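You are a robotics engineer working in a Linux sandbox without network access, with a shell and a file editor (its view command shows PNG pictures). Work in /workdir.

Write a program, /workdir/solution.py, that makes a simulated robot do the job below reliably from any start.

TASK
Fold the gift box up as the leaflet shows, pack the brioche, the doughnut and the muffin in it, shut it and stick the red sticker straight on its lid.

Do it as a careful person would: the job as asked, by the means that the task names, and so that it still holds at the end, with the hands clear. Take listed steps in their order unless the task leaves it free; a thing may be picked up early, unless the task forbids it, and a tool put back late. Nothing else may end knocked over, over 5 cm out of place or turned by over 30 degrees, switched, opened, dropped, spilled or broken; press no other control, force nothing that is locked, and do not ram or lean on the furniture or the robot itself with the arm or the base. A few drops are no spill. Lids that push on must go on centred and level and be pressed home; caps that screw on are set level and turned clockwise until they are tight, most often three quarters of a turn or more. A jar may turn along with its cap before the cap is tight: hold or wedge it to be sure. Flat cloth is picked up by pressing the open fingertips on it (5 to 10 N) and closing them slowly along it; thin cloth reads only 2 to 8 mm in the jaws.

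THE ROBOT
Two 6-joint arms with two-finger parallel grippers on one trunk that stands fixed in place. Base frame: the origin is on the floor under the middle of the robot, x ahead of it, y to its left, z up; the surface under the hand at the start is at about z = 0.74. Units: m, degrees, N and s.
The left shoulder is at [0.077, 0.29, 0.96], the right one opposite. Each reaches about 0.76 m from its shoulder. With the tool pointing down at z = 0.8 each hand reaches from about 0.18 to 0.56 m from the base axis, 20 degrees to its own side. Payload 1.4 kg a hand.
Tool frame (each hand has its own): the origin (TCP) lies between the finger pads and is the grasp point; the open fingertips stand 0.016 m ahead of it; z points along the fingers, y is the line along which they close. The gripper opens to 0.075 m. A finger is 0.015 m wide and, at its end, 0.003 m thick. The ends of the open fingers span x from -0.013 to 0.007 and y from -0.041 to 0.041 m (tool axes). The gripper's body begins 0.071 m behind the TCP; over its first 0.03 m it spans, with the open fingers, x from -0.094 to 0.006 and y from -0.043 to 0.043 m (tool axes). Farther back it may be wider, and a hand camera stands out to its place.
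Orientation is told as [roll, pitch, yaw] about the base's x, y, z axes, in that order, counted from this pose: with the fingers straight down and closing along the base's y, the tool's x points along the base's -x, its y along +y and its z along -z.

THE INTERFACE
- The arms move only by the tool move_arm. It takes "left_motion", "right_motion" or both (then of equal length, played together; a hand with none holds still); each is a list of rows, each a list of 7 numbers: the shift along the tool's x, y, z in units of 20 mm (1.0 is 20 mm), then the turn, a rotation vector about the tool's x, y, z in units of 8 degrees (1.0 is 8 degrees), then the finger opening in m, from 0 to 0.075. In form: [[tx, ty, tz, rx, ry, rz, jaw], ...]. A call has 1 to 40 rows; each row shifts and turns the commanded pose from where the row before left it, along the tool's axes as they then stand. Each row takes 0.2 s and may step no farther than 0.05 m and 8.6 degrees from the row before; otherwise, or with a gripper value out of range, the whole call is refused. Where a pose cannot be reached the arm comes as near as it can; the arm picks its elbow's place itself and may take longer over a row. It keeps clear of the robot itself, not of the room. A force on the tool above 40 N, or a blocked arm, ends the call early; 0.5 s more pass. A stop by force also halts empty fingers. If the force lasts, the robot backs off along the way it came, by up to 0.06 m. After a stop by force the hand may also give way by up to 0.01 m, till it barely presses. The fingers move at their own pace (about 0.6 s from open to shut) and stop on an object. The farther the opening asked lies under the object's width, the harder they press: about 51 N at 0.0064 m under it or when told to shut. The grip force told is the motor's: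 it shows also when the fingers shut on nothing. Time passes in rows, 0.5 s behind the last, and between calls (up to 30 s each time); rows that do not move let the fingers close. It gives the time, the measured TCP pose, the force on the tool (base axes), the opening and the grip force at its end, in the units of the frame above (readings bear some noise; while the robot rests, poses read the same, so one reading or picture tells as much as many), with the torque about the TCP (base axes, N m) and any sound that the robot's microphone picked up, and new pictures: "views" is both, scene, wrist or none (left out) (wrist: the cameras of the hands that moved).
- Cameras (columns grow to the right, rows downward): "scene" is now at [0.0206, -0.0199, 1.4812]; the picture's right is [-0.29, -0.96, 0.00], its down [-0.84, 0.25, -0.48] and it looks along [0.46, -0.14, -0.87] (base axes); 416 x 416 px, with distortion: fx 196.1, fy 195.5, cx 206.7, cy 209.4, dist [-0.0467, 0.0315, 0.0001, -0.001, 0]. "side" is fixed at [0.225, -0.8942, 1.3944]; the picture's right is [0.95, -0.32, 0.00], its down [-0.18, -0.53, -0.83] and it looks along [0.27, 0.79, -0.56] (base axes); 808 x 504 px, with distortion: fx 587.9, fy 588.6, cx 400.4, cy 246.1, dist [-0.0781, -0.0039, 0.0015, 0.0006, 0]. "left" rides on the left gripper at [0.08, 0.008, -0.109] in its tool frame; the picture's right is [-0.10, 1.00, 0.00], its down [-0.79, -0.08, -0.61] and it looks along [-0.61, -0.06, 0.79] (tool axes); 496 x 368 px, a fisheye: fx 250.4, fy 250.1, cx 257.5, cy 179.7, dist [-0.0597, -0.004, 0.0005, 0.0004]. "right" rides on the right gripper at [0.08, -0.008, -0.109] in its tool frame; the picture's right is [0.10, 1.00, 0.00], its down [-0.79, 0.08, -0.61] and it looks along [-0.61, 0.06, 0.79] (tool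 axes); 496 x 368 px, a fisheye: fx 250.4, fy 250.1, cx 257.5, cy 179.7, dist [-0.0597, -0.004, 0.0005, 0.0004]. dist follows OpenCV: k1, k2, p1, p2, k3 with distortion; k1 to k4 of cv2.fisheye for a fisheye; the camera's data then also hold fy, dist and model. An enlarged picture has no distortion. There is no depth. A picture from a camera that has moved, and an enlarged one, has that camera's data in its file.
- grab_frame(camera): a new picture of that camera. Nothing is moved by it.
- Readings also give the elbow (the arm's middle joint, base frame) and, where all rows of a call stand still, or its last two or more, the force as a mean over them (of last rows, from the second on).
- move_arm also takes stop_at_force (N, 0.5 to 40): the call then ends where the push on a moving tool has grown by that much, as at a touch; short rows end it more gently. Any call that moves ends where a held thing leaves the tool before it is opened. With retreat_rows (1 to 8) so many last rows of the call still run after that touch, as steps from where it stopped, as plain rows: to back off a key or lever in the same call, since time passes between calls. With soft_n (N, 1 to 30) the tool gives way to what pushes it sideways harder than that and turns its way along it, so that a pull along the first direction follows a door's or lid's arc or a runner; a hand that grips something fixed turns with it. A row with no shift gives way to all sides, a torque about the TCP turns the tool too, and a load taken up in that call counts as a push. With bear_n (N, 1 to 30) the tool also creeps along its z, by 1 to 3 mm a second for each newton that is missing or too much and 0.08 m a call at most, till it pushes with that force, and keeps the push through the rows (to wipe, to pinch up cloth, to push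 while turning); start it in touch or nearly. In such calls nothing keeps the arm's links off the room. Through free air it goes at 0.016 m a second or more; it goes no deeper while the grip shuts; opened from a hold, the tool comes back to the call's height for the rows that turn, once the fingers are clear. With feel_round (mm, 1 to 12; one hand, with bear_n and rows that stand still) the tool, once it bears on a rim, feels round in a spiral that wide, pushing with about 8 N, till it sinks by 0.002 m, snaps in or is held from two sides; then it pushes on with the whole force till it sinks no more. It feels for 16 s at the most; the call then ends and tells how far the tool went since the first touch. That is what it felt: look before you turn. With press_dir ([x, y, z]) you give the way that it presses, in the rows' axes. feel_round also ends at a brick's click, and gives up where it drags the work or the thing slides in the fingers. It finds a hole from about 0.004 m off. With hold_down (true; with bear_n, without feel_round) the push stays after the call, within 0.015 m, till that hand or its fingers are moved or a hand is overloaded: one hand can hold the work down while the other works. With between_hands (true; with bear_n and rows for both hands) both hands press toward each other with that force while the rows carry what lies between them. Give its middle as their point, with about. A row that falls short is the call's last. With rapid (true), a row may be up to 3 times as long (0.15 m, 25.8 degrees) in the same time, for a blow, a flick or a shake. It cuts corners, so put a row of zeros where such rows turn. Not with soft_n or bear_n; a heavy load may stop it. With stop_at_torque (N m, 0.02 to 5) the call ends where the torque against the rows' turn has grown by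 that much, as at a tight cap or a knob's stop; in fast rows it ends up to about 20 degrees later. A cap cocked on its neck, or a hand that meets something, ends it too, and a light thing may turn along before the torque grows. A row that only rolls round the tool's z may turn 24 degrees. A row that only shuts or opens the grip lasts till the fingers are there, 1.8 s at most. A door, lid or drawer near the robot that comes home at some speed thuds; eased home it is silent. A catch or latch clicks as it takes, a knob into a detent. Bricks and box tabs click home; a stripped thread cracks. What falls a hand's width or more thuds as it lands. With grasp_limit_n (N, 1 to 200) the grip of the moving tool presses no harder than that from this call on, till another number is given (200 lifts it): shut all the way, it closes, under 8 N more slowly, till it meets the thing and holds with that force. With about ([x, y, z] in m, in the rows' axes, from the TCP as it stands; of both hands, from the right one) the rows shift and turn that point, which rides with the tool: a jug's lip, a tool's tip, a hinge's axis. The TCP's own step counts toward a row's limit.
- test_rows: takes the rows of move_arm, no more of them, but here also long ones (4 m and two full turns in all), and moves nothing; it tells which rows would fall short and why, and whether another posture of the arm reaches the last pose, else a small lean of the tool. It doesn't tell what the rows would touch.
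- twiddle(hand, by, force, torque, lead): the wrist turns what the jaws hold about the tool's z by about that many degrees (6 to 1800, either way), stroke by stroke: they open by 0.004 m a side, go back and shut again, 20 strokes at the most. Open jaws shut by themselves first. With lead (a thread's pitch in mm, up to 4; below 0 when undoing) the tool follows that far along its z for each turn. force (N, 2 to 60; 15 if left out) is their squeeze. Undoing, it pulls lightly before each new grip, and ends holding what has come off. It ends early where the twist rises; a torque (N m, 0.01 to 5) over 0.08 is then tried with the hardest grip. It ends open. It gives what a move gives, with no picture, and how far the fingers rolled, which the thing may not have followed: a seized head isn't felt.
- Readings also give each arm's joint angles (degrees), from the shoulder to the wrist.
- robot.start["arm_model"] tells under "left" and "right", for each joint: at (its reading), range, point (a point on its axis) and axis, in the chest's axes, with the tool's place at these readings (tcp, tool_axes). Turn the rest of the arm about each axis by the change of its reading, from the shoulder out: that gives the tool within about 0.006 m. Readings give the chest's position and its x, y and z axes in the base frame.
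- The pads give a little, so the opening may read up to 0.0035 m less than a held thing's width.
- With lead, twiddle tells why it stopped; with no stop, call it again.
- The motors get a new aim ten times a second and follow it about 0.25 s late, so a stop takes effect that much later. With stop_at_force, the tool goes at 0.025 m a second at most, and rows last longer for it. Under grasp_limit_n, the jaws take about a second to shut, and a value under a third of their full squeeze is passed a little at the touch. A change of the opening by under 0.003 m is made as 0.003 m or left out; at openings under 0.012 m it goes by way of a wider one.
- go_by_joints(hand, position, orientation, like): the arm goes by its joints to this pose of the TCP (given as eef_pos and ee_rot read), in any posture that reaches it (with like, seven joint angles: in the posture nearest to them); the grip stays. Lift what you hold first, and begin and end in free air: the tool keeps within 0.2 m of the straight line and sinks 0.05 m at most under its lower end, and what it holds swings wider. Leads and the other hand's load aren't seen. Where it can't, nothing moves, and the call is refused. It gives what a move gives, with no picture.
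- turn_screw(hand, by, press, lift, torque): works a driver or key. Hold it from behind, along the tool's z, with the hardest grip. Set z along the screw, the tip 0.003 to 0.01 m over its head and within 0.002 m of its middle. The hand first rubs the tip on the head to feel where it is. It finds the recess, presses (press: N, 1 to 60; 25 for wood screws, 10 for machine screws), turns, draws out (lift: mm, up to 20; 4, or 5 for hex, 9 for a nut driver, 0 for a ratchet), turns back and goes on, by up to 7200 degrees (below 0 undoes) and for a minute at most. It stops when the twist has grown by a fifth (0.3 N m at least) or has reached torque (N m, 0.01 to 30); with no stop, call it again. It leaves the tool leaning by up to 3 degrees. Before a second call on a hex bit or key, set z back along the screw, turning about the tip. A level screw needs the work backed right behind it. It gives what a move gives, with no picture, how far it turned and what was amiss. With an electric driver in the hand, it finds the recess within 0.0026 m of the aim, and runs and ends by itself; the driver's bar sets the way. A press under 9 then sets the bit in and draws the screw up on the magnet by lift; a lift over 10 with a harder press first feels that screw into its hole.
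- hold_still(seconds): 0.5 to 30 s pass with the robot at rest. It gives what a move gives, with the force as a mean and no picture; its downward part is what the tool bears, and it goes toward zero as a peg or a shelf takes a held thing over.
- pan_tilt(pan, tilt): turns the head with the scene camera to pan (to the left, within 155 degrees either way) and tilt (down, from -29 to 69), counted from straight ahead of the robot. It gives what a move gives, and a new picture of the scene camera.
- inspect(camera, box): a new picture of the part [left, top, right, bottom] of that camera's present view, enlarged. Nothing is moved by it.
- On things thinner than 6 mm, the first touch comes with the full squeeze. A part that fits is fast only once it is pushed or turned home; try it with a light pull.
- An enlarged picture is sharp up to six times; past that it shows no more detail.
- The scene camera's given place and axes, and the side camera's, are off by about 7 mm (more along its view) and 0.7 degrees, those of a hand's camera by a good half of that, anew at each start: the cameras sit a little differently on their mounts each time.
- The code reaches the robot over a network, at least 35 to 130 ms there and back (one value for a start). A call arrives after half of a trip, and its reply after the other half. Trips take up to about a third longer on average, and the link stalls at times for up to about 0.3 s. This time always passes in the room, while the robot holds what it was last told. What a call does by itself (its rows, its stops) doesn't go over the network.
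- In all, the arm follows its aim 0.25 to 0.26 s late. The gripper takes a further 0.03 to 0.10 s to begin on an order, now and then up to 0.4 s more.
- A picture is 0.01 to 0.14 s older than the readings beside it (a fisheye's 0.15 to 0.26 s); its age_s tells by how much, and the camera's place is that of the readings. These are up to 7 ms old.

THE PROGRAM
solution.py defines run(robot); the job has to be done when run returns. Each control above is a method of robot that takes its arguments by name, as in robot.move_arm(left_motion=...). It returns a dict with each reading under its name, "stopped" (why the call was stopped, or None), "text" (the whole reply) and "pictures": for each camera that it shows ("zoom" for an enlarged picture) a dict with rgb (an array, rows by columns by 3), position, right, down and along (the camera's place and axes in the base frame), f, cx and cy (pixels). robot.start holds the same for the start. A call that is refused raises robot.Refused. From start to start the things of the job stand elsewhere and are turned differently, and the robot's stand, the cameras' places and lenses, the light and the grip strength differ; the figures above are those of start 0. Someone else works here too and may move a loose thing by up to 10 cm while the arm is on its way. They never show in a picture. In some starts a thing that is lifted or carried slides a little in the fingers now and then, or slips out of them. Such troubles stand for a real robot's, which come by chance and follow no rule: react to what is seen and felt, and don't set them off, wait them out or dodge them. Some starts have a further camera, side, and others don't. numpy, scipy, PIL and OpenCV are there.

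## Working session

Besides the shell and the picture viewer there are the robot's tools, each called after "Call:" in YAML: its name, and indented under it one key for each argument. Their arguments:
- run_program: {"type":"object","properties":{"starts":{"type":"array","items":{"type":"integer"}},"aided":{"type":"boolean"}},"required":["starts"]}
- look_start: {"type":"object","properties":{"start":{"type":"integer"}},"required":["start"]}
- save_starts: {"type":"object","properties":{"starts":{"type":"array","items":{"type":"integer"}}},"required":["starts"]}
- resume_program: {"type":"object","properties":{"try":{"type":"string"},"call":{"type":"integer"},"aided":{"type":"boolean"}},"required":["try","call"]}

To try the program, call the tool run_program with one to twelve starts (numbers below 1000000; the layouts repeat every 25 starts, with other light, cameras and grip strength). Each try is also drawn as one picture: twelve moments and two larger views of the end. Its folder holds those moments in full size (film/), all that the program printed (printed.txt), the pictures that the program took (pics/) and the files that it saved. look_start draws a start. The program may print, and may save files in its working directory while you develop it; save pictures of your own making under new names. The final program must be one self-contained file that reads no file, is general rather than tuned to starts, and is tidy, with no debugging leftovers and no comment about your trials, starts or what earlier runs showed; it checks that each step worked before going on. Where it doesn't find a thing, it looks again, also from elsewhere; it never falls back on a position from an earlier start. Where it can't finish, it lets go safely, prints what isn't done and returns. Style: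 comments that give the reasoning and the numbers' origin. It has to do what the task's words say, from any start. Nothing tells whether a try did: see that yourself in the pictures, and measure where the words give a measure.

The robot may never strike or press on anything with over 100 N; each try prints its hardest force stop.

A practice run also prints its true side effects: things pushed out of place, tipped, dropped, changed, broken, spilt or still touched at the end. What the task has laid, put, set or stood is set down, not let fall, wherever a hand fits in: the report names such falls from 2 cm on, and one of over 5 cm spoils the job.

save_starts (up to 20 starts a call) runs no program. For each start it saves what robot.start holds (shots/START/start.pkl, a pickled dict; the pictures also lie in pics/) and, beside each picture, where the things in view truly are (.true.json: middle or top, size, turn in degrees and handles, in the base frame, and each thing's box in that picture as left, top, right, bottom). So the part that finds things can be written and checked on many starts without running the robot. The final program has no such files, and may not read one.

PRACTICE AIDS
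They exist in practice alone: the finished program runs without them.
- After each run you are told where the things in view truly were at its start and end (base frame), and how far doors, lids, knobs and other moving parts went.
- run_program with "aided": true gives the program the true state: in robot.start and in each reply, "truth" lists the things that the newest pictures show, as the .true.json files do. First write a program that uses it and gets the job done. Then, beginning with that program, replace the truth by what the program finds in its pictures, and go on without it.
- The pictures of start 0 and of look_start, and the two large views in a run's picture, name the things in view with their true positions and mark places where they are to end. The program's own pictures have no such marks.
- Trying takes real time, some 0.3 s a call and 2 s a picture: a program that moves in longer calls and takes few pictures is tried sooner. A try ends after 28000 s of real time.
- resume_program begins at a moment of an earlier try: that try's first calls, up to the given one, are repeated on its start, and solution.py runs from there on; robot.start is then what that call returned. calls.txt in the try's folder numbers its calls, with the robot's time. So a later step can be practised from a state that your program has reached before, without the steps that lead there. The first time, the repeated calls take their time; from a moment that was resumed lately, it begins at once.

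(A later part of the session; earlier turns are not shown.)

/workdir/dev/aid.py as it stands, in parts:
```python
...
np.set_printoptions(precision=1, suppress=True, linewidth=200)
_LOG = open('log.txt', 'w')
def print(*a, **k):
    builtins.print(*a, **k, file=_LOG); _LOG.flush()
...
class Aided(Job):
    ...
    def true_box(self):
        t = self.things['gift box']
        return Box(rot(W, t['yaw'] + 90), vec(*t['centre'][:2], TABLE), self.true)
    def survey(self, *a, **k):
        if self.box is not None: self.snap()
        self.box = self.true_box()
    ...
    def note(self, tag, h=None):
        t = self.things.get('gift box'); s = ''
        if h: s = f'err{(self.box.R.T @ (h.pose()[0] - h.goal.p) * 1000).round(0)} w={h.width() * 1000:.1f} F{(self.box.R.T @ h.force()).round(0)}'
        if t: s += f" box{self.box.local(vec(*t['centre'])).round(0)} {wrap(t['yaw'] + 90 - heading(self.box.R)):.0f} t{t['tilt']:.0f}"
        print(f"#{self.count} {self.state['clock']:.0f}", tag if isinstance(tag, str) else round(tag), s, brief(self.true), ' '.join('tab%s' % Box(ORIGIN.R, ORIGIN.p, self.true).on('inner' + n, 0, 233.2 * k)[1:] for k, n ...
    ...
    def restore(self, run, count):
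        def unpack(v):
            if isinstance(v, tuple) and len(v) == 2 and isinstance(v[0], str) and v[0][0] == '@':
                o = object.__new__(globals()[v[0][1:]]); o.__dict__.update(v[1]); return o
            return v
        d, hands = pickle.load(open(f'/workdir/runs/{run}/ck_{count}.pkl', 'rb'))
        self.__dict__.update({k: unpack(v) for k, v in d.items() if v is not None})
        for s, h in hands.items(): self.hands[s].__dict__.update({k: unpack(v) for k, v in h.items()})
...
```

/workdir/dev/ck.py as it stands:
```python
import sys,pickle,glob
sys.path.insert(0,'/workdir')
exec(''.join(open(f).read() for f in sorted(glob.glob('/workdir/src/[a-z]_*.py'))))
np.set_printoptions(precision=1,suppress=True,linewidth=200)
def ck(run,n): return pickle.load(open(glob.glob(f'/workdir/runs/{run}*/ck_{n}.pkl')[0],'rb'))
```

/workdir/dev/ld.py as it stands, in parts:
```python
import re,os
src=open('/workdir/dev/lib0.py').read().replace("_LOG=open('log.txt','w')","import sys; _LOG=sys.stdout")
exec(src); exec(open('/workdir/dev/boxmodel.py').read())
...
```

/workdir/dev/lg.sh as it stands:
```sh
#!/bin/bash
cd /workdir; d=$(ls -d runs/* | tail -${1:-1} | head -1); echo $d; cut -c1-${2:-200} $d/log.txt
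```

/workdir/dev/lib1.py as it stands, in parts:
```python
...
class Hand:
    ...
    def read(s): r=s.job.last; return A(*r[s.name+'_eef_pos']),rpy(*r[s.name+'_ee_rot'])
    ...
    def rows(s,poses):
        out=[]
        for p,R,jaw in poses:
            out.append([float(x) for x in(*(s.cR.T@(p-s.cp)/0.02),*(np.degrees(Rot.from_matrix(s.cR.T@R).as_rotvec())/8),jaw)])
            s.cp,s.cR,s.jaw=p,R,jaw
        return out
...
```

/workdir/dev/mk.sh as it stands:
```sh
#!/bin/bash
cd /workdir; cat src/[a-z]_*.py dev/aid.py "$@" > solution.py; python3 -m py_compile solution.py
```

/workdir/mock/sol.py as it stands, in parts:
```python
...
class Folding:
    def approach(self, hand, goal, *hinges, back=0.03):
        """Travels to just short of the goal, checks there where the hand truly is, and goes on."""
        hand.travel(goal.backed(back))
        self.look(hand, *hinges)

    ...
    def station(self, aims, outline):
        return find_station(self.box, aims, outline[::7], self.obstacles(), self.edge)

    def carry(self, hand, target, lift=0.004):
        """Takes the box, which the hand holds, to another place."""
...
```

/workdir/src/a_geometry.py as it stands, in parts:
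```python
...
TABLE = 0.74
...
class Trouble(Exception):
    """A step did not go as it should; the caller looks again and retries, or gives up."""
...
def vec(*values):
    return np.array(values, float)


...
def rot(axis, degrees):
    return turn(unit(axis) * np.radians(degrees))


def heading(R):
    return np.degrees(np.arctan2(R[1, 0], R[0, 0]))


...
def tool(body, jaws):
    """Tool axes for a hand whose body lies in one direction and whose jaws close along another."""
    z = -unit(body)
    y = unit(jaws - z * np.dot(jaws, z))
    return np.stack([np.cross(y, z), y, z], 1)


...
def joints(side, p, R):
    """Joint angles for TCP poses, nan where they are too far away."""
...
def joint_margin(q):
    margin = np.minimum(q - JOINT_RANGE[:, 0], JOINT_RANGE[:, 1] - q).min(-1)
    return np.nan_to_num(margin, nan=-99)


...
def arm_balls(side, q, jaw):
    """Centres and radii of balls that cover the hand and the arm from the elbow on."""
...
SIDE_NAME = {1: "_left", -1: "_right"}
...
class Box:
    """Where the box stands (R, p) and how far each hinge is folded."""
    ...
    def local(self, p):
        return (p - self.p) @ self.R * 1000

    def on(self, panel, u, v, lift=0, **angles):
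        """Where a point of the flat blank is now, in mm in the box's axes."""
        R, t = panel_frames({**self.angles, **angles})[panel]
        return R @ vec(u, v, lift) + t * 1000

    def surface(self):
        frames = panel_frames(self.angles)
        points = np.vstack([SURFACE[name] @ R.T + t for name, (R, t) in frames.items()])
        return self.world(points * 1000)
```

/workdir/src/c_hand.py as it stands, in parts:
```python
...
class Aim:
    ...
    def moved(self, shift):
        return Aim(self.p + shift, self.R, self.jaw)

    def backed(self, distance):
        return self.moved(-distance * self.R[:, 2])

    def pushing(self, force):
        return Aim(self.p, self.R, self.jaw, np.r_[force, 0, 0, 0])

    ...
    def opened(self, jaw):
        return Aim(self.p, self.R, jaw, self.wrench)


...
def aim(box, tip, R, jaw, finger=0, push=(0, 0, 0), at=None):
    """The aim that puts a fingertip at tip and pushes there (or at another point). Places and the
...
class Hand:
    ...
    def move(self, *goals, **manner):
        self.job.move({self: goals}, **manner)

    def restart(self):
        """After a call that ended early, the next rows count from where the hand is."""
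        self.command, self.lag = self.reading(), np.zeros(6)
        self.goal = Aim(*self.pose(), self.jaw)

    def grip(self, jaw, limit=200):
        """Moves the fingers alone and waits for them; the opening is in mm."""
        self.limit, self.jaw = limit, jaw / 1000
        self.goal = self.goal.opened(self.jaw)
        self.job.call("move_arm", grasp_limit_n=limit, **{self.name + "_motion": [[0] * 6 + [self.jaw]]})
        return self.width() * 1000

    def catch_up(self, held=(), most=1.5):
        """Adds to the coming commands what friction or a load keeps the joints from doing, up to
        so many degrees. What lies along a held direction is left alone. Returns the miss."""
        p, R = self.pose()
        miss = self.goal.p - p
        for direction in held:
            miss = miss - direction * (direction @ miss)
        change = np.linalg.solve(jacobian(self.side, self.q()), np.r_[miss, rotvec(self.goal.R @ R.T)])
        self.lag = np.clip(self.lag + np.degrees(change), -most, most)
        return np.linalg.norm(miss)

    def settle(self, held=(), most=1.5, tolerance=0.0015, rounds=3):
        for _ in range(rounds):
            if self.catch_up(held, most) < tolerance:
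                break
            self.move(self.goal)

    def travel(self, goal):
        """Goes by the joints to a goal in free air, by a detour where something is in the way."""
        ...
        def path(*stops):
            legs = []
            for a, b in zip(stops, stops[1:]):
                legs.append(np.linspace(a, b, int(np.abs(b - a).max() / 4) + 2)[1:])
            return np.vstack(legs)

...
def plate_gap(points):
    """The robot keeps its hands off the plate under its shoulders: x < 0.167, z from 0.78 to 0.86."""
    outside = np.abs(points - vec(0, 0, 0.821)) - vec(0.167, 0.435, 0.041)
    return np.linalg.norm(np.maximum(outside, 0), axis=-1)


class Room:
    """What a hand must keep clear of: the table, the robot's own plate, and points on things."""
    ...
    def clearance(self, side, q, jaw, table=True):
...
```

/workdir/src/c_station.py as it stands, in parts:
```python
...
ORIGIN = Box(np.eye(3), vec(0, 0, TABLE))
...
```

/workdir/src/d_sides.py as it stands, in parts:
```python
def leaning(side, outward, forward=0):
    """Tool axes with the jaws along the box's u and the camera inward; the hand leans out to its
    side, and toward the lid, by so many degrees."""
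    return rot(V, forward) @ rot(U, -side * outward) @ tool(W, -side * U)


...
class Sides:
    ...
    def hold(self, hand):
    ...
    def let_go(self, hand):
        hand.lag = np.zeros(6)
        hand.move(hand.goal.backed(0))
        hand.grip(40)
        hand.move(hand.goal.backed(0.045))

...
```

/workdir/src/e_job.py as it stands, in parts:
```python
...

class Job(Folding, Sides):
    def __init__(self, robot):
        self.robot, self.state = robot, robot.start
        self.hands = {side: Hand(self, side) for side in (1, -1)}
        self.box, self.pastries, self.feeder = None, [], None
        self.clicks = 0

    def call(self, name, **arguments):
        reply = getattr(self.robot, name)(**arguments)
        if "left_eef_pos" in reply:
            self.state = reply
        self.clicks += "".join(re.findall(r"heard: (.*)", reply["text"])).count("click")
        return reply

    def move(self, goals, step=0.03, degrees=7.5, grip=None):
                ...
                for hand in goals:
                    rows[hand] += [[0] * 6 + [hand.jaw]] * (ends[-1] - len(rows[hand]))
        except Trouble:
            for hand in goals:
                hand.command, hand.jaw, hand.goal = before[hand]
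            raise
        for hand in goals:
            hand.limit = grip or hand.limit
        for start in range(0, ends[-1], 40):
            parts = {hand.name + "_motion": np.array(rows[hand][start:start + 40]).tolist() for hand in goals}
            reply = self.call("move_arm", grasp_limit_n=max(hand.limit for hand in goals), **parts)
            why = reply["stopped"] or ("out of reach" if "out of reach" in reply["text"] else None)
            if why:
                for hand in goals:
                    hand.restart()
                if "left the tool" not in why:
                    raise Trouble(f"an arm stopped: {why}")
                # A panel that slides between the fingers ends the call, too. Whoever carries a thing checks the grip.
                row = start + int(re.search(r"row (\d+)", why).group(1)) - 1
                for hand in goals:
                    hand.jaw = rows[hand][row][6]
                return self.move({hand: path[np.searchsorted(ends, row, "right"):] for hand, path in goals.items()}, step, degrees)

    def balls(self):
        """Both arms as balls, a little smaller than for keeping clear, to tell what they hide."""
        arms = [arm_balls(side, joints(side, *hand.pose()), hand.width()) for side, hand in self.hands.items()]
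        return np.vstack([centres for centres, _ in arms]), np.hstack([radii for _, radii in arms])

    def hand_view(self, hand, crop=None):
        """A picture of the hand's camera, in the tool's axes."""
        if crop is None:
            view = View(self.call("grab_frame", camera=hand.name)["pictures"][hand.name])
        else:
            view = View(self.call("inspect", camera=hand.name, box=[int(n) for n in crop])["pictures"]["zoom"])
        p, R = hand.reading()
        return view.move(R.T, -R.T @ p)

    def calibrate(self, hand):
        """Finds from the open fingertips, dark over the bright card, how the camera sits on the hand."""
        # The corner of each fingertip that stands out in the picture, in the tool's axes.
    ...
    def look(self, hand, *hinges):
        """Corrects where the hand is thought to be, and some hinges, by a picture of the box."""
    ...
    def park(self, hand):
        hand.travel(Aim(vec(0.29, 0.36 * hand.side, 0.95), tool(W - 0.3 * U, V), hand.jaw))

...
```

```bash
cd /workdir; dev/lg.sh 1 250 | sed 's/feR=[0-9]* beR=[0-9]* innerR=[0-9]* outerR=[0-9]* topR=[0-9]* //'
```

```text
runs/041_start18
station 26.250561363473743
carried to [360. -95. 740.] -7.499999999999999
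#270 429 back_ear_left err[ 1. -1. -0.] w=0.0 F[-0.  0.  0.] box[0. 0. 3.] 0 t2 front=89 back=88 beL=156 tab[-110.3    0.5]
#272 432 rest err[-0.  0. -1.] w=0.0 F[ 2.  1. -1.] box[0. 0. 3.] 0 t2 front=89 back=88 beL=89 tab[-110.3    0.5]
#280 444 front_ear_left err[-0.  0. -1.] w=0.0 F[ 0. -0. -1.] box[0. 0. 3.] 0 t2 front=89 back=88 feL=152 beL=89 tab[-110.3    0.5]
#282 446 rest err[ 1. -0. -1.] w=0.0 F[ 1. -1. -0.] box[0. 0. 3.] 0 t2 front=89 back=88 feL=87 beL=89 tab[-110.3    0.5]
CHECKPOINT 282 ears
#287 455 rolled err[-1. -0. -2.] w=1.2 F[-1.  1. -0.] box[ 0. -2. 14.] 0 t6 front=89 back=88 feL=87 beL=89 tab[-110.3    0.5]
#289 458 under err[ 2.  2. -1.] w=0.0 F[0. 1. 1.] box[-3. -8.  2.] 0 t1 front=89 back=88 feL=87 beL=89 innerL=7 outerL=12 topL=7 tab[-110.3    0.5]
#290 461 up err[ 0.  2. -5.] w=48.4 F[-0.  1. -0.] box[-3. -8.  2.] 0 t1 front=89 back=88 feL=89 beL=89 innerL=4 outerL=79 topL=4 tab[-110.3    0.5]
#291 463 in err[ 1. -1.  0.] w=48.4 F[1. 2. 0.] box[-3. -8.  2.] 0 t1 front=89 back=88 feL=90 beL=90 innerL=11 outerL=90 topL=36 tab[-110.3    0.5]
#295 469 over err[ 1. -4.  0.] w=39.6 F[ 1. -1.  1.] box[-3. -8.  2.] 0 t1 front=89 back=88 feL=90 beL=90 innerL=22 outerL=90 topL=103 tab[-110.3    0.5]
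#296 472 low err[2. 0. 5.] w=26.0 F[-2.  0.  1.] box[-3. -7.  2.] 0 t1 front=88 back=88 feL=90 beL=90 innerL=59 outerL=90 topL=103 tab[-110.3    0.5]
   !! ['stopped in row 1 (right hand): the force on the tool passed its limit at 40 N (the readings are from after the stop); the commanded pose is now the me']
#297 473 squeezed err[2. 3. 4.] w=6.0 F[-1.  2.  2.] box[-3. -8.  1.] 0 t0 front=88 back=88 feL=90 beL=90 innerL=108 outerL=90 topL=72 tab[111.6   1.5] tab[-110.3    0.5]
#298 474 leant err[6. 1. 5.] w=8.0 F[ 2. -7. -1.] box[3. 3. 7.] 1 t3 front=88 back=88 feL=90 beL=90 innerL=111 outerL=90 topL=68 tab[110.3   1.8] tab[-110.3    0.5]
#300 476 up err[1. 5. 4.] w=16.0 F[ 1.  0. -1.] box[3. 2. 8.] 1 t4 front=89 back=88 feL=90 beL=90 innerL=87 outerL=90 topL=77 tab[96.1  3.1] tab[-110.3    0.5]
#302 479 pushed err[0. 3. 4.] w=6.0 F[-0.  1.  7.] box[2. 1. 6.] 0 t3 front=88 back=88 feL=90 beL=90 innerL=106 outerL=90 topL=74 tab[111.6   1.3] tab[-110.3    0.5]
#303 481 pushed err[1. 4. 5.] w=6.2 F[-1.  1. 14.] box[2. 1. 5.] 0 t2 front=87 back=88 feL=90 beL=90 innerL=104 outerL=90 topL=77 tab[111.5   1.1] tab[-110.3    0.5]
   !! ['heard: click, click']
#304 482 pushed err[1. 5. 8.] w=6.2 F[-3.  3. 20.] box[2. 1. 5.] 0 t2 front=87 back=88 feL=90 beL=90 innerL=92 outerL=90 topL=89 tab[111.6   0.1] tab[-110.3    0.5]
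#306 484 open err[ 3.  4. 10.] w=30.2 F[-0. -0.  0.] box[2. 1. 6.] 0 t3 front=88 back=88 feL=89 beL=90 innerL=92 outerL=90 topL=89 tab[111.6   0.2] tab[-110.3    0.5]
#307 486 rest err[-1.  6. -1.] w=30.2 F[-0.  1. -1.] box[2. 1. 6.] 0 t3 front=88 back=88 feL=89 beL=90 innerL=92 outerL=90 topL=89 tab[111.6   0.2] tab[-110.3    0.5]
#314 495 end  box[30. 11.  1.] 3 t0 front=89 back=89 feL=90 beL=90 innerL=92 outerL=90 topL=89 tab[111.6   0.2] tab[-110.3    0.5]
```

View /workdir/runs/041_start18/film.png

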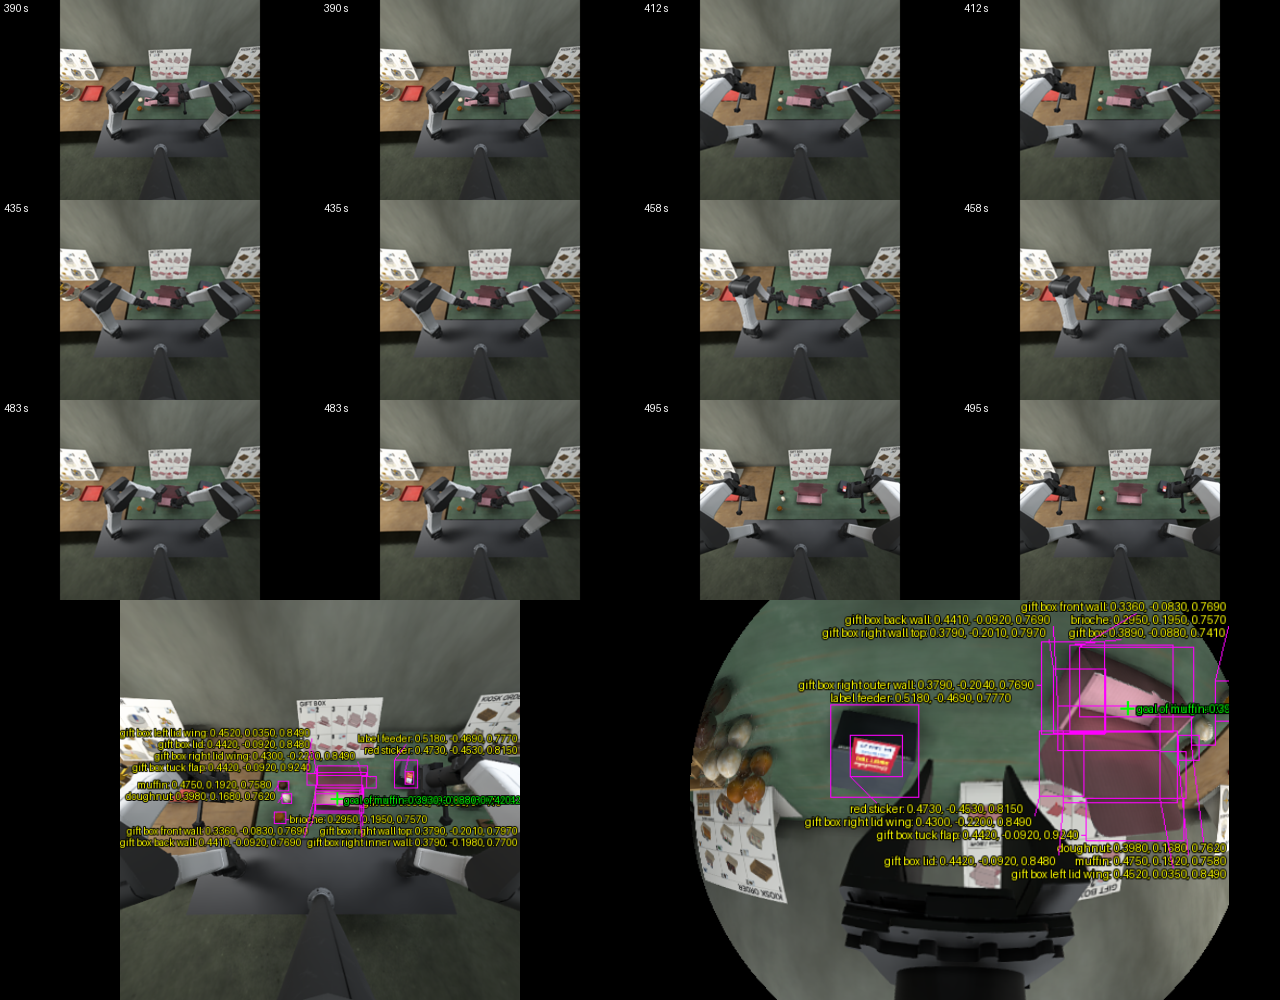

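```bash
cd /workdir; cat runs/041_start18/printed.txt | tail -5; ls runs/041_start18/pics; python3 - <<'E'
exec(open('/workdir/dev/ck.py').read())
d,h=ck('041',297); print(d['state']['text'][:1500])
for n in (282,287,289,290,291,314):
    d,h=ck('041',n); print(n,d['things']['doughnut'])
E
```

```text
304_zoom.json
304_zoom.png
306_left.json
306_left.png
316_left.json
316_left.png
327_left.json
327_left.png
358_zoom.json
358_zoom.png
359_zoom.json
359_zoom.png
clock: 472.9
left_eef_pos: [0.3573, 0.0134, 0.7687]
left_ee_rot: [0.1, -26.5, -8.9]
left_contact_force: [-1.1, 1.8, 1.6]
left_mean force: [-1.11, -0.09, 3.33]
left_ft_torque: [0.04, -0.29, 0.01]
left_gripper_width: 0.006
left_grasp_force: 32.9
left_joint angles: [46.9, 35.1, 0.0, 111.0, 12.5, 106.1, 35.1]
left_elbow: [0.1769, 0.1741, 1.176]
right_eef_pos: [0.2954, -0.1507, 0.778]
right_ee_rot: [-3.0, -22.7, 84.2]
right_contact_force: [0.7, -0.5, 1.4]
right_mean force: [-0.66, -3.72, 19.26]
right_ft_torque: [0.25, -0.03, 0.01]
right_gripper_width: 0.0012
right_grasp_force: 55.1
right_joint angles: [29.4, 13.2, 0.0, 142.1, 8.6, 73.4, -51.8]
right_elbow: [0.1299, -0.26, 1.2171]
left joints allow a turn about the tool's z of: [160.0, -80.0]
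chest position: [-0.0, 0.0, 0.9603]
chest axes: [[1.0, 0.0, 0.0], [0.0, 1.0, 0.0], [0.0, 0.0, 1.0]]
head pan, tilt: [0.0, 64.0]
stops so far: 1, the hardest at 40 N
stopped in row 1 (right hand): the force on the tool passed its limit at 40 N (the readings are from after the stop); the commanded pose is now the measured one
282 {'name': 'doughnut', 'centre': [0.386, 0.196, 0.758], 'corners': [[0.409, 0.187, 0.751], [0.393, 0.218, 0.751], [0.362, 0.202, 0.75], [0.372, 0.174, 0.758]], 'top_z': 0.776}
287 {'name': 'doughnut', 'centre': [0.391, 0.189, 0.753], 'corners': [[0.415, 0.184, 0.759], [0.39, 0.214, 0.755], [0.365, 0.191, 0.748], [0.391, 0.163, 0.749]], 'top_z': 0.771}
289 {'name': 'doughnut', 'centre': [0.388, 0.164, 0.759], 'corners': [[0.412, 0.161, 0.76], [0.407, 0.181, 0.762], [0.361, 0.168, 0.754], [0.369, 0.15, 0.752]], 'top_z': 0.779}
290 {'name': 'doughnut', 'centre': [0.396, 0.167, 0.762], 'corners': [[0.418, 0.163, 0.764], [0.412, 0.185, 0.755], [0.37, 0.17, 0.756], [0.381, 0.149, 0.754]], 'top_z': 0.785}
291 {'name': 'doughnut', 'centre': [0.398, 0.168, 0.762], 'corners': [[0.42, 0.163, 0.762], [0.413, 0.185, 0.753], [0.371, 0.17, 0.758], [0.382, 0.149, 0.756]], 'top_z': 0.785}
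314 {'name': 'doughnut', 'centre': [0.398, 0.168, 0.762], 'corners': [[0.42, 0.163, 0.762], [0.413, 0.185, 0.753], [0.371, 0.17, 0.758], [0.382, 0.149, 0.756]], 'top_z': 0.785}
```

```bash
cd /workdir
python3 - <<'E'
p='src/e_job.py'; s=open(p).read()
old=s[s.index("        for start in range(0, ends[-1], 40):"):s.index("    def balls(self)")]
new='''        for start in range(0, ends[-1], 40):
            row = self.send({hand: rows[hand][start:start + 40] for hand in goals})
            if row is not None:
                stage = np.searchsorted(ends, start + row, "right")
                return self.move({hand: path[stage:] for hand, path in goals.items()}, step, degrees)

    def send(self, rows):
        """Plays rows. Returns the row from which they have to be played again, if any."""
        motions = {hand.name + "_motion": np.array(part).tolist() for hand, part in rows.items()}
        reply = self.call("move_arm", grasp_limit_n=max(hand.limit for hand in rows), **motions)
        why = reply["stopped"] or "".join(re.findall(r".*out of reach.*", reply["text"]))
        if not why:
            self.jolts = 0
            return None
        row = int(re.search(r"row (\\d+)", why).group(1)) - 1
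        for hand, part in rows.items():
            hand.jaw = part[row][6]
            hand.restart()
        # Neither a panel that slides between the fingers nor a jolt to the holding hand is a reason to give up.
        self.jolts += 1
        harmless = "left the tool" in why or not any(f"{hand.name} hand" in why for hand in rows)
        if self.jolts > 6 or not harmless:
            raise Trouble(f"an arm stopped: {why}")
        for hand in set(self.hands.values()) - set(rows):
            if f"{hand.name} hand" in why:
                goal = hand.goal
                hand.restart()
                hand.move(goal)
        return row

'''
s=s.replace(old,new).replace("self.clicks = 0","self.clicks = self.jolts = 0").replace("class Job(Folding, Sides)","class Job(Folding, Sides, Lid)")
open(p,'w').write(s)
p='src/c_hand.py'; s=open(p).read()
old=s[s.index("        self.limit, self.jaw = limit, jaw / 1000"):s.index("    def catch_up")]
new='''        goal, self.limit, self.jaw = self.goal.opened(jaw / 1000), limit, jaw / 1000
        if self.job.send({self: [[0] * 6 + [self.jaw]]}) is not None:
            self.move(goal)
        self.goal = goal
        return self.width() * 1000

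'''
s=s.replace(old,new); open(p,'w').write(s)
E
cat > src/d_top.py <<'E'


def across(side, outward, forward=0):
    """Like leaning, but with the camera outward."""
    return rot(V, forward) @ rot(U, -side * outward) @ tool(W, side * U)


def pastry_aim(box, u, v, z, jaw):
    """The left hand round a pastry. The lean lifts the fingers' broad backs over the side wall."""
    return aim(box, (u, v, z), across(1, 15), jaw)


def tuck_aim(box, side, angle, jaw=0):
    """The tuck flap 25 mm deep in the jaws."""
    tip = box.on("tuck", 235, 55 * side, tuck=angle)
    return aim(box, tip, across(side, 35, 90 - box.angles["back"] - box.angles["lid"] - angle), jaw)


def crease_aim(box, side, flap, angle, off=3):
    """The front finger on the outside of a wing or the tuck, and the rear finger behind the lid."""
    if flap == "tuck":
        tip, R, finger = box.on("tuck", 247, 20 * side, -off, tuck=angle), across(side, 8), -side
    else:
        tip, R, finger = box.on(flap, 160, 143 * side, -off, **{flap: angle}), leaning(side, 52), side
    lid = box.on("lid", 190 if flap == "tuck" else 160, 0)
    return aim(box, tip, R, np.clip(lid[0] - tip[0] + np.interp(angle, (90, 140), (12, 4)), 20, 70), finger)


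def shut_aim(box, side, lid, tuck, lean):
    """The rear finger on the lid, and the front finger where it keeps the tuck at an angle."""
    R, angles = across(side, 5, -lean), {"lid": lid, "tuck": tuck}
    tip = box.on("lid", 183, 20 * side, -1, **angles)
    face, behind = (box.on("tuck", 209.3, 0, lift, **angles) for lift in (-1, -2))
    jaw = (behind - face) @ (face - tip) / ((behind - face) @ (rot(V, -lean) @ -U))
    return aim(box, tip, R, np.clip(jaw, 0, 75) if tuck else 75, side)


class Lid:
    def pack(self, place, v):
        hand, box = self.hands[1], self.box
        take = lambda z, jaw: pastry_aim(ORIGIN, *place[:2] * 1000, z, jaw)
        put = lambda z, jaw=0: pastry_aim(box, -4, v, z, jaw)
        hand.travel(take(70, 72))
        hand.move(take(25, 72))
        hand.settle()
        hand.move(take(7, 72), step=0.015)
        hand.settle()
        width = hand.grip(0, 4)
        self.note("taken", hand)
        hand.move(take(105, 0))
        hand.move(put(105))
        hand.settle()
        hand.move(put(30), step=0.02)
        hand.settle()
        hand.move(put(8), step=0.008)
        self.note("put", hand)
        hand.grip(width + 12, 4)
        hand.move(put(100, width + 12), step=0.02)
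        self.note("packed", hand)

    def bend_tuck(self, hand):
        box, side = self.box, hand.side
        self.approach(hand, tuck_aim(box, side, 0, 50), "lid", back=0.045)
        hand.move(tuck_aim(box, side, 0, 50))
        hand.settle()
        hand.grip(0)
        self.note("pinched", hand)
        hand.move(*[tuck_aim(box, side, angle) for angle in np.linspace(8, 96, 12)])
        hand.settle()
        self.call("hold_still", seconds=3)
        self.note("bent", hand)
        hand.lag = np.zeros(6)
        hand.move(*[tuck_aim(box, side, angle) for angle in (85, 70, 55)])
        hand.grip(30)
        hand.move(hand.goal.backed(0.04))
        box.angles["tuck"] = 55
        self.note("rest", hand)

    def crease(self, hand, flap, start, seconds):
        box, side = self.box, hand.side
        self.approach(hand, crease_aim(box, side, flap, start, 20), "lid", flap, back=0.035)
        start = box.angles[flap]
        hand.move(crease_aim(box, side, flap, start, 20))
        hand.settle()
        hand.move(*[crease_aim(box, side, flap, angle) for angle in np.arange(start, 90, 12)], step=0.012)
        self.note("90", hand)
        hand.move(*[crease_aim(box, side, flap, angle) for angle in (100, 113, 126, 140)], step=0.012)
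        self.note("140", hand)
        hand.grip(0, 15)
        self.call("hold_still", seconds=seconds)
        self.note("squeezed", hand)
        hand.move(*[crease_aim(box, side, flap, angle) for angle in (140, 120, 100, 80)], step=0.012)
        hand.move(hand.goal.backed(0.045))
        box.angles[flap] = 97
        self.note("rest", hand)

    def shut(self, hand):
        box, side = self.box, hand.side
        at = lambda *args: shut_aim(box, side, *args)
        start = at(box.angles["lid"] - 6, 0, 0)
        self.approach(hand, start, "lid", back=0.05)
        hand.move(start)
        hand.settle()
        hand.move(at(15, 0, 0), at(30, 0, 6), step=0.012)
        self.note("30", hand)
        hand.move(at(42, 95, 14), at(52, 112, 20), step=0.01)
        hand.settle()
        self.note("52", hand)
        hand.move(at(60, 114, 24), at(68, 112, 26), step=0.008)
        self.note("68", hand)
        hand.move(at(72, 90, 24), at(80, 0, 15), at(89, 0, 8), step=0.008)
        self.note("89", hand)
        for force in (6, 12):
            hand.move(at(90, 0, 8).pushing(-force * W), step=0.01)
            self.note("pressed", hand)
        hand.move(at(90, 0, 8).moved(0.06 * W), step=0.012)
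        self.note("rest", hand)
E
cat > /tmp/t.py <<'E'
exec(open('/workdir/dev/ck.py').read())
exec(open('/workdir/dev/aid.py').read().replace("open('log.txt', 'w')","sys.stdout"))
d,h=ck('041',314); j=object.__new__(Aided); j.__dict__.update(d)
j.box=j.true_box(); print(j.box.p,heading(j.box.R))
def show(tag,s,G,box):
    q=joints(s,G.p,G.R); c,r=arm_balls(s,q,G.jaw)
    print(tag,s,q.round(0),'m',joint_margin(q).round(0),'jaw %.0f'%(G.jaw*1000),'plate %.0f'%((plate_gap(c)-r).min()*1000),'table %.0f'%((c[:,2]-r-TABLE).min()*1000),'box %.0f'%(Room(box.surface()).clearance(s,q,G.jaw)*1000))
for P,hd in (((.389,-.088),-5),((.39,0),0)):
  b=Box(rot(W,hd),vec(*P,TABLE),j.box.angles); print('---',P)
  for v in (-64,0,64): show('put',1,pastry_aim(b,-4,v,8,62),b)
  for s in (1,-1):
    for t in (0,50,96): show('tuck%d'%t,s,tuck_aim(b,s,t),b)
    for t in (55,90,140): show('cr%d'%t,s,crease_aim(b,s,'tuck',t),b)
    for t in (0,90,140): show('wing%d'%t,s,crease_aim(b,s,'wing'+SIDE_NAME[s],t),b)
    for a in ((0,0,0),(42,95,14),(52,112,20),(68,112,26),(72,90,24),(89,0,8)): show('shut%d'%a[0],s,shut_aim(b,s,*a),b)
E
python3 /tmp/t.py
```

```text
[ 0.4 -0.1  0.7] -5.0
--- (0.389, -0.088)
put 1 [ 54.  nan  nan  nan  80. -40.] m -99.0 jaw 62 plate nan table nan box -780
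put 1 [ 50.  61.  62.  47.  79. -44.] m 38.0 jaw 62 plate 160 table 8 box 2
put 1 [ 44.  51.  81.  39.  78. -50.] m 49.0 jaw 62 plate 165 table 8 box 1
tuck0 1 [ 34.  44.  55.  62.  60. -55.] m 26.0 jaw 0 plate 254 table 183 box -5
tuck50 1 [ 47.  14. 125. -17.  89. -64.] m 50.0 jaw 0 plate 167 table 171 box 16
tuck96 1 [  53.   51.  138. -104.  102.  -94.] m -16.0 jaw 0 plate 4 table 93 box 4
cr55 1 [ 46.  nan  nan  nan  84. -48.] m -99.0 jaw 41 plate nan table nan box -780
cr90 1 [ 47.  nan  nan  nan  84. -48.] m -99.0 jaw 49 plate nan table nan box -780
cr140 1 [ 46.  nan  nan  nan  84. -48.] m -99.0 jaw 31 plate nan table nan box -780
wing0 1 [11. 47. 91. 35. 38. 99.] m 19.0 jaw 20 plate 248 table 74 box -2
wing90 1 [ 16.  42. 101.  24.  39. 107.] m 11.0 jaw 47 plate 234 table 74 box 5
wing140 1 [ 19.  43. 100.  20.  40. 113.] m 5.0 jaw 29 plate 235 table 74 box -4
shut0 1 [ 49.  nan  nan  nan  86. -46.] m -99.0 jaw 75 plate nan table nan box -780
shut42 1 [ 56.  45.  69.  53.  98. -40.] m 35.0 jaw 51 plate 140 table 101 box 42
shut52 1 [ 58.  42.  78.  43. 103. -40.] m 45.0 jaw 32 plate 133 table 92 box 39
shut68 1 [ 61.  40.  88.  32. 108. -39.] m 56.0 jaw 29 plate 106 table 72 box 18
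shut72 1 [ 61.  41.  88.  33. 107. -38.] m 55.0 jaw 37 plate 102 table 65 box 10
shut89 1 [ 58.  47.  78.  47.  93. -38.] m 41.0 jaw 75 plate 88 table 49 box 28
tuck0 -1 [ 13.  22.  89.  57.  57. -69.] m 31.0 jaw 0 plate 264 table 183 box -4
tuck50 -1 [ 24.  -9. 150. -18.  79. -71.] m 25.0 jaw 0 plate 160 table 171 box 16
tuck96 -1 [  31.   59.  163. -137.   91.  -93.] m -49.0 jaw 0 plate -28 table 93 box -28
cr55 -1 [ 29.  34.  68.  73.  83. -56.] m 15.0 jaw 41 plate 246 table 182 box 6
cr90 -1 [ 29.  34.  74.  68.  83. -55.] m 20.0 jaw 49 plate 232 table 161 box 4
cr140 -1 [ 29.  35.  79.  62.  83. -56.] m 26.0 jaw 31 plate 235 table 131 box -4
wing0 -1 [-16.  43.  98.  52.  39.  72.] m 36.0 jaw 20 plate 218 table 74 box -4
wing90 -1 [-12.  37. 109.  42.  39.  79.] m 37.0 jaw 47 plate 197 table 74 box 5
wing140 -1 [ -7.  36. 112.  35.  38.  86.] m 32.0 jaw 29 plate 200 table 74 box -4
shut0 -1 [ 32.  32.  84.  61.  86. -53.] m 27.0 jaw 75 plate 189 table 132 box -7
shut42 -1 [ 41.  19. 111.  37.  96. -46.] m 51.0 jaw 51 plate 144 table 101 box 42
shut52 -1 [ 43.  17. 118.  28. 101. -45.] m 57.0 jaw 32 plate 135 table 92 box 39
shut68 -1 [ 46.  16. 126.  17. 107. -43.] m 49.0 jaw 29 plate 109 table 72 box 18
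shut72 -1 [ 46.  17. 126.  18. 105. -42.] m 49.0 jaw 37 plate 105 table 65 box 10
shut89 -1 [ 43.  23. 118.  30.  93. -43.] m 57.0 jaw 75 plate 91 table 49 box 28
--- (0.39, 0)
put 1 [ 48.  56.  71.  42.  80. -41.] m 46.0 jaw 62 plate 166 table 8 box 1
put 1 [ 42.  47.  89.  34.  79. -47.] m 54.0 jaw 62 plate 166 table 8 box 2
put 1 [ 35.  40. 102.  30.  78. -54.] m 58.0 jaw 62 plate 166 table 8 box 1
tuck0 1 [ 25.  30.  78.  56.  58. -61.] m 32.0 jaw 0 plate 274 table 183 box -5
tuck50 1 [ 37.   2. 140. -20.  86. -67.] m 35.0 jaw 0 plate 164 table 171 box 16
tuck96 1 [  44.   52.  152. -119.   99.  -94.] m -31.0 jaw 0 plate -14 table 93 box -14
cr55 1 [ 39.  52.  37.  85.  84. -51.] m 3.0 jaw 41 plate 229 table 182 box 6
cr90 1 [ 39.  49.  48.  78.  84. -51.] m 10.0 jaw 49 plate 234 table 161 box 4
cr140 1 [ 39.  49.  55.  71.  84. -51.] m 17.0 jaw 31 plate 237 table 131 box -4
wing0 1 [-2. 43. 98. 41. 38. 87.] m 31.0 jaw 20 plate 243 table 74 box -2
wing90 1 [  3.  38. 109.  30.  38.  94.] m 24.0 jaw 47 plate 218 table 74 box 5
wing140 1 [  7.  37. 110.  24.  39. 101.] m 17.0 jaw 29 plate 220 table 74 box -4
shut0 1 [ 42.  46.  61.  70.  86. -48.] m 18.0 jaw 75 plate 191 table 132 box -7
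shut42 1 [ 49.  30.  94.  43.  97. -42.] m 45.0 jaw 51 plate 145 table 101 box 42
shut52 1 [ 51.  28. 101.  34. 102. -41.] m 54.0 jaw 32 plate 137 table 92 box 39
shut68 1 [ 55.  28. 109.  23. 108. -40.] m 65.0 jaw 29 plate 110 table 72 box 18
shut72 1 [ 55.  28. 109.  24. 106. -39.] m 64.0 jaw 37 plate 106 table 65 box 10
shut89 1 [ 52.  34. 101.  37.  93. -39.] m 51.0 jaw 75 plate 93 table 49 box 28
tuck0 -1 [ 25.  30.  78.  56.  58. -61.] m 32.0 jaw 0 plate 274 table 183 box -4
tuck50 -1 [ 37.   2. 140. -20.  86. -67.] m 35.0 jaw 0 plate 164 table 171 box 16
tuck96 -1 [  44.   52.  152. -119.   99.  -94.] m -31.0 jaw 0 plate -14 table 93 box -14
cr55 -1 [ 39.  52.  37.  85.  84. -51.] m 3.0 jaw 41 plate 229 table 182 box 6
cr90 -1 [ 39.  49.  48.  78.  84. -51.] m 10.0 jaw 49 plate 234 table 161 box 4
cr140 -1 [ 39.  49.  55.  71.  84. -51.] m 17.0 jaw 31 plate 237 table 131 box -4
wing0 -1 [-2. 43. 98. 41. 38. 87.] m 31.0 jaw 20 plate 243 table 74 box -4
wing90 -1 [  3.  38. 109.  30.  38.  94.] m 24.0 jaw 47 plate 218 table 74 box 5
wing140 -1 [  7.  37. 110.  24.  39. 101.] m 17.0 jaw 29 plate 220 table 74 box -4
shut0 -1 [ 42.  46.  61.  70.  86. -48.] m 18.0 jaw 75 plate 191 table 132 box -7
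shut42 -1 [ 49.  30.  94.  43.  97. -42.] m 45.0 jaw 51 plate 145 table 101 box 42
shut52 -1 [ 51.  28. 101.  34. 102. -41.] m 54.0 jaw 32 plate 137 table 92 box 39
shut68 -1 [ 55.  28. 109.  23. 108. -40.] m 65.0 jaw 29 plate 110 table 72 box 18
shut72 -1 [ 55.  28. 109.  24. 106. -39.] m 64.0 jaw 37 plate 106 table 65 box 10
shut89 -1 [ 52.  34. 101.  37.  93. -39.] m 51.0 jaw 75 plate 93 table 49 box 28
```

```bash
cd /workdir; cat > /tmp/t.py <<'E'
exec(open('/workdir/dev/ck.py').read())
ang={'front':89,'back':89}
def m(s,G):
    q=joints(s,G.p,G.R); c,r=arm_balls(s,q,G.jaw)
    return np.fmin(joint_margin(q),(plate_gap(c)-r).min()*1000)
for P,hd in (((.39,-.09),-5),((.39,0),0),((.43,0),0),((.39,.0),-20),((.36,.05),0)):
  b=Box(rot(W,hd),vec(*P,TABLE),ang); print('---',P,hd)
  for s in (1,-1):
    out=[]
    for slant in (-10,0,15,35,55,70):
        def A(t): return aim(b,b.on("tuck",235,55*s*(1 if slant>20 else 0),tuck=t),across(s,slant,1-t),0)
        ok=[t for t in range(0,120,4) if m(s,A(t))>=2]
        out.append(f"{slant}:{min(ok)}-{max(ok)}" if ok else '-')
    print(s,out)
E
python3 /tmp/t.py
```

```text
--- (0.39, -0.09) -5
1 ['-10:40-96', '0:32-92', '15:16-92', '35:0-84', '55:0-80', '70:0-80']
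-1 ['-10:8-88', '0:4-88', '15:0-84', '35:0-76', '55:0-72', '70:0-76']
--- (0.39, 0) 0
1 ['-10:20-92', '0:12-92', '15:0-88', '35:0-80', '55:0-76', '70:0-76']
-1 ['-10:20-92', '0:12-92', '15:0-88', '35:0-80', '55:0-76', '70:0-76']
--- (0.43, 0) 0
1 ['-10:28-92', '0:20-92', '15:8-88', '35:0-80', '55:0-80', '70:0-80']
-1 ['-10:28-92', '0:20-92', '15:8-88', '35:0-80', '55:0-80', '70:0-80']
--- (0.39, 0.0) -20
1 ['-10:16-88', '0:12-88', '15:4-84', '35:0-80', '55:0-84', '70:4-88']
-1 ['-10:36-84', '0:16-92', '15:0-92', '35:0-80', '55:0-72', '70:0-68']
--- (0.36, 0.05) 0
1 ['-10:8-88', '0:4-88', '15:0-84', '35:0-76', '55:0-72', '70:0-72']
-1 ['-10:28-88', '0:16-88', '15:4-88', '35:0-80', '55:0-76', '70:0-72']
```

```bash
cd /workdir; python3 - <<'E'
p='src/d_top.py'; s=open(p).read()
s=s.replace('box.on("tuck", 235, 55 * side, tuck=angle)','box.on("tuck", 235, 30 * side, tuck=angle)').replace("across(side, 35, 90 -","across(side, 20, 90 -")
s=s.replace("np.linspace(8, 96, 12)","np.linspace(8, 80, 10)").replace("for angle in (85, 70, 55)","for angle in (68, 56, 45)").replace('box.angles["tuck"] = 55','box.angles["tuck"] = 45')
s=s.replace('''        hand.travel(take(70, 72))
''','''        hand.travel(take(70, 72))
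        self.look(hand)
''').replace('''        hand.move(put(105))
        hand.settle()''','''        hand.move(put(105))
        self.look(hand)''')
open(p,'w').write(s)
E
cat > dev/e23.py <<'E'
def experiment(j, L, R):
    j.restore('041_start18', 314); j.jolts = 0; j.survey()
    for h in (L, R): h.limit = 200
    R.command = R.command
    j.hold(R)
    up = Box(ORIGIN.R, ORIGIN.p, j.box.angles)
    aims = [(1, pastry_aim(up, -4, v, z, 62)) for v in (-64, 64) for z in (8, 105)] + [(-1, tuck_aim(up, -1, t)) for t in (0, 80)] + [(-1, crease_aim(up, -1, 'tuck', 45, 20).backed(.035))]
    aims += [(s, crease_aim(up, s, 'wing' + SIDE_NAME[s], t)) for s in (1, -1) for t in (0, 140)]
    t, cost = j.station(aims, (up.surface() - ORIGIN.p) * 1000); print(cost); j.carry(R, t)
    j.let_go(R); j.park(R); j.survey()
    for n, v in (('doughnut', -64), ('brioche', 0), ('muffin', 64)):
        j.pack(vec(*j.things[n]['centre']), v); print(n, j.box.local(vec(*j.things[n]['centre'])))
    j.park(L); j.survey(); j.note('packed')
    j.bend_tuck(R); j.survey(); j.crease(R, 'tuck', 45, 6); j.park(R); j.side(); j.survey(); j.note('tuck')
E
dev/mk.sh dev/e23.py
```

```text
(no output)
```

Call:
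resume_program:
  try: "041_start18"
  call: 314
  aided: true

```text
start 18: the program ran to its end; ended at 597 s after 79 calls; force stops 1, the hardest at 40 N; side effects: gift box flap is still touched; picture: runs/042_start18/film.png
truly, at the start (base frame, m): gift box middle [0.347, -0.084, 0.741], turned -59.0 degrees; brioche middle [0.295, 0.195, 0.757]; gift box inside top [0.35, -0.082, 0.742], turned -59.0 degrees; doughnut middle [0.386, 0.196, 0.758]; muffin middle [0.475, 0.192, 0.758]; red sticker middle [0.473, -0.453, 0.815], turned -110.0 degrees; gift box left back ear middle [0.343, 0.073, 0.741], turned to 0.0 degrees (shut 90.0, open 0.0); gift box left inner wall middle [0.241, 0.09, 0.741], turned to 0.0 degrees (shut 90.0, open 0.0); gift box left wall top middle [0.256, 0.065, 0.741], turned to 0.0 degrees (shut 90.0, open 0.0); cocoa bun packet middle [0.355, -0.74, 0.819], turned -90.0 degrees; gift box left outer wall middle [0.272, 0.039, 0.741], turned to 0.0 degrees (shut 90.0, open 0.0); gift box left lid wing middle [0.417, 0.108, 0.741], turned to 0.0 degrees (shut 90.0, open 0.0); label feeder middle [0.518, -0.469, 0.777], turned -110.0 degrees; sugared bun packet middle [0.445, -0.74, 0.819], turned -85.0 degrees; gift box left front ear middle [0.209, -0.009, 0.741], turned to -0.0 degrees (shut 90.0, open 0.0); gift box back wall middle [0.415, -0.043, 0.741], turned to -0.0 degrees (shut 90.0, open 0.0)
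truly, at the end (base frame, m): gift box middle [0.318, -0.088, 0.743], turned -124.0 degrees; brioche middle [0.338, -0.102, 0.761]; gift box inside top [0.322, -0.091, 0.744], turned -124.0 degrees; doughnut middle [0.269, -0.129, 0.759]; muffin middle [0.384, -0.058, 0.763]; red sticker middle [0.473, -0.453, 0.815], turned -110.0 degrees; gift box left wall top middle [0.385, 0.004, 0.799], turned to 88.7 degrees (shut 90.0, open 0.0); gift box left back ear middle [0.408, -0.012, 0.769], turned to 89.5 degrees (shut 90.0, open 0.0); gift box left inner wall middle [0.383, 0.003, 0.772], turned to 91.6 degrees (shut 90.0, open 0.0); gift box left outer wall middle [0.385, 0.007, 0.772], turned to 89.5 degrees (shut 90.0, open 0.0); gift box back wall middle [0.363, -0.119, 0.769], turned to 89.3 degrees (shut 90.0, open 0.0); gift box left front ear middle [0.359, 0.021, 0.771], turned to 89.5 degrees (shut 90.0, open 0.0); gift box lid middle [0.367, -0.122, 0.848], turned to -1.1 degrees (shut 90.0, open 0.0); gift box left lid wing middle [0.439, -0.016, 0.849], turned to 1.2 degrees (shut 90.0, open 0.0); gift box front wall middle [0.276, -0.059, 0.773], turned to 89.4 degrees (shut 90.0, open 0.0); gift box tuck flap middle [0.372, -0.125, 0.923], turned to 0.6 degrees (shut 90.0, open 0.0)
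truly, parts that move: gift box left back ear turns from 90 (shut) to 0 (open) degrees: 0 at the start, 0 to 165.8 on the way, 89.5 at the end; gift box left inner wall turns from 90 (shut) to 0 (open) degrees: 0 at the start, 0 to 110.6 on the way, 91.6 at the end; gift box left wall top turns from 90 (shut) to 0 (open) degrees: 0 at the start, 0 to 103 on the way, 88.7 at the end; gift box left outer wall turns from 90 (shut) to 0 (open) degrees: 0 at the start, 0 to 90.4 on the way, 89.5 at the end; gift box left lid wing turns from 90 (shut) to 0 (open) degrees: 0 at the start, 0 to 1.3 on the way, 1.2 at the end; gift box left front ear turns from 90 (shut) to 0 (open) degrees: -0 at the start, -0.8 to 161.3 on the way, 89.5 at the end; gift box back wall turns from 90 (shut) to 0 (open) degrees: -0 at the start, -0 to 89.4 on the way, 89.3 at the end; gift box front wall turns from 90 (shut) to 0 (open) degrees: 88.8 at the start, 86.6 to 89.4 on the way, 89.4 at the end
```

```bash
cd /workdir; cat > dev/lg2.sh <<'E'
#!/bin/bash
/workdir/dev/lg.sh ${1:-1} 400 | sed -E 's/(fe|be|inner|outer|top)[LR]=(8[4-9]|9[0-5]) ?//g; s/tab\[[^]]*\] ?//g' | cut -c1-${2:-170}
E
chmod +x dev/lg2.sh; dev/lg2.sh
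```

```text
runs/042_start18
empty?
#322 504 holding err[16. 12. 19.] w=0.0 F[1. 0. 0.] box[-8. -1.  1.] -2 t0 front=89 back=89 
6.898830244988763
carried to [310. -95. 740.] -22.5
#342 531 taken err[ 3. -4. -1.] w=22.6 F[-1.  0.  0.] box[0. 0. 1.] 0 t0 front=89 back=89 
#350 540 put err[ 16. -10.  26.] w=15.4 F[-0. -0.  1.] box[0. 0. 2.] 0 t1 front=89 back=89 
#352 543 packed err[-2.  3. -1.] w=34.4 F[-1.  1. -0.] box[0. 1. 1.] 0 t0 front=89 back=89 
doughnut [-18.7 -60.2  16. ]
#363 557 taken err[ 6. -3. -0.] w=22.0 F[ 1. -0.  0.] box[0. 1. 1.] 0 t0 front=89 back=89 
#371 567 put err[24. -9. 28.] w=14.8 F[-1. -1.  0.] box[ 1. -1.  3.] 0 t2 front=89 back=89 
#373 570 packed err[-3.  2. -2.] w=33.8 F[-1.  0. -1.] box[ 1. -2.  1.] 0 t0 front=89 back=89 
brioche [18.5 -1.7 20. ]
#384 586 taken err[ 5. -4.  1.] w=22.4 F[0. 0. 1.] box[ 1. -2.  1.] 0 t0 front=89 back=89 
   look left share 0.70 d [2.6 6.6 8.5] [-0.3  0.3  0.4] sd [1.2 0.9 0.6] outerL=6
#392 596 put err[33. -9. 35.] w=7.6 F[-1.  1.  2.] box[ 2. -3.  8.] 0 t8 front=89 back=89 lid=4 tuck=8 
   !! ['the left forearm leant on something, up to 15 N', 'stopped in row 1 (left hand): the arm was blocked (forearm on something outside); the commanded pose is now the
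(width + 12, 4)
    ~~~~~~~~~^^^^^^^^^^^^^^^
  File "solution.py", line 572, in grip
    if self.job.send({self: [[0] * 6 + [self.jaw]]}) is not None:
       ~~~~~~~~~~~~~^^^^^^^^^^^^^^^^^^^^^^^^^^^^^^^^
  File "solution.py", line 1253, in send
    raise Trouble(f"an arm stopped: {why}")
<run_path>.Trouble: an arm stopped: stopped in row 1 (left hand): the arm was blocked (forearm on something outside); the commanded pose is now the measured one

#393 597 X  box[ 7. -0.  3.] -3 t3 front=89 back=89 
```

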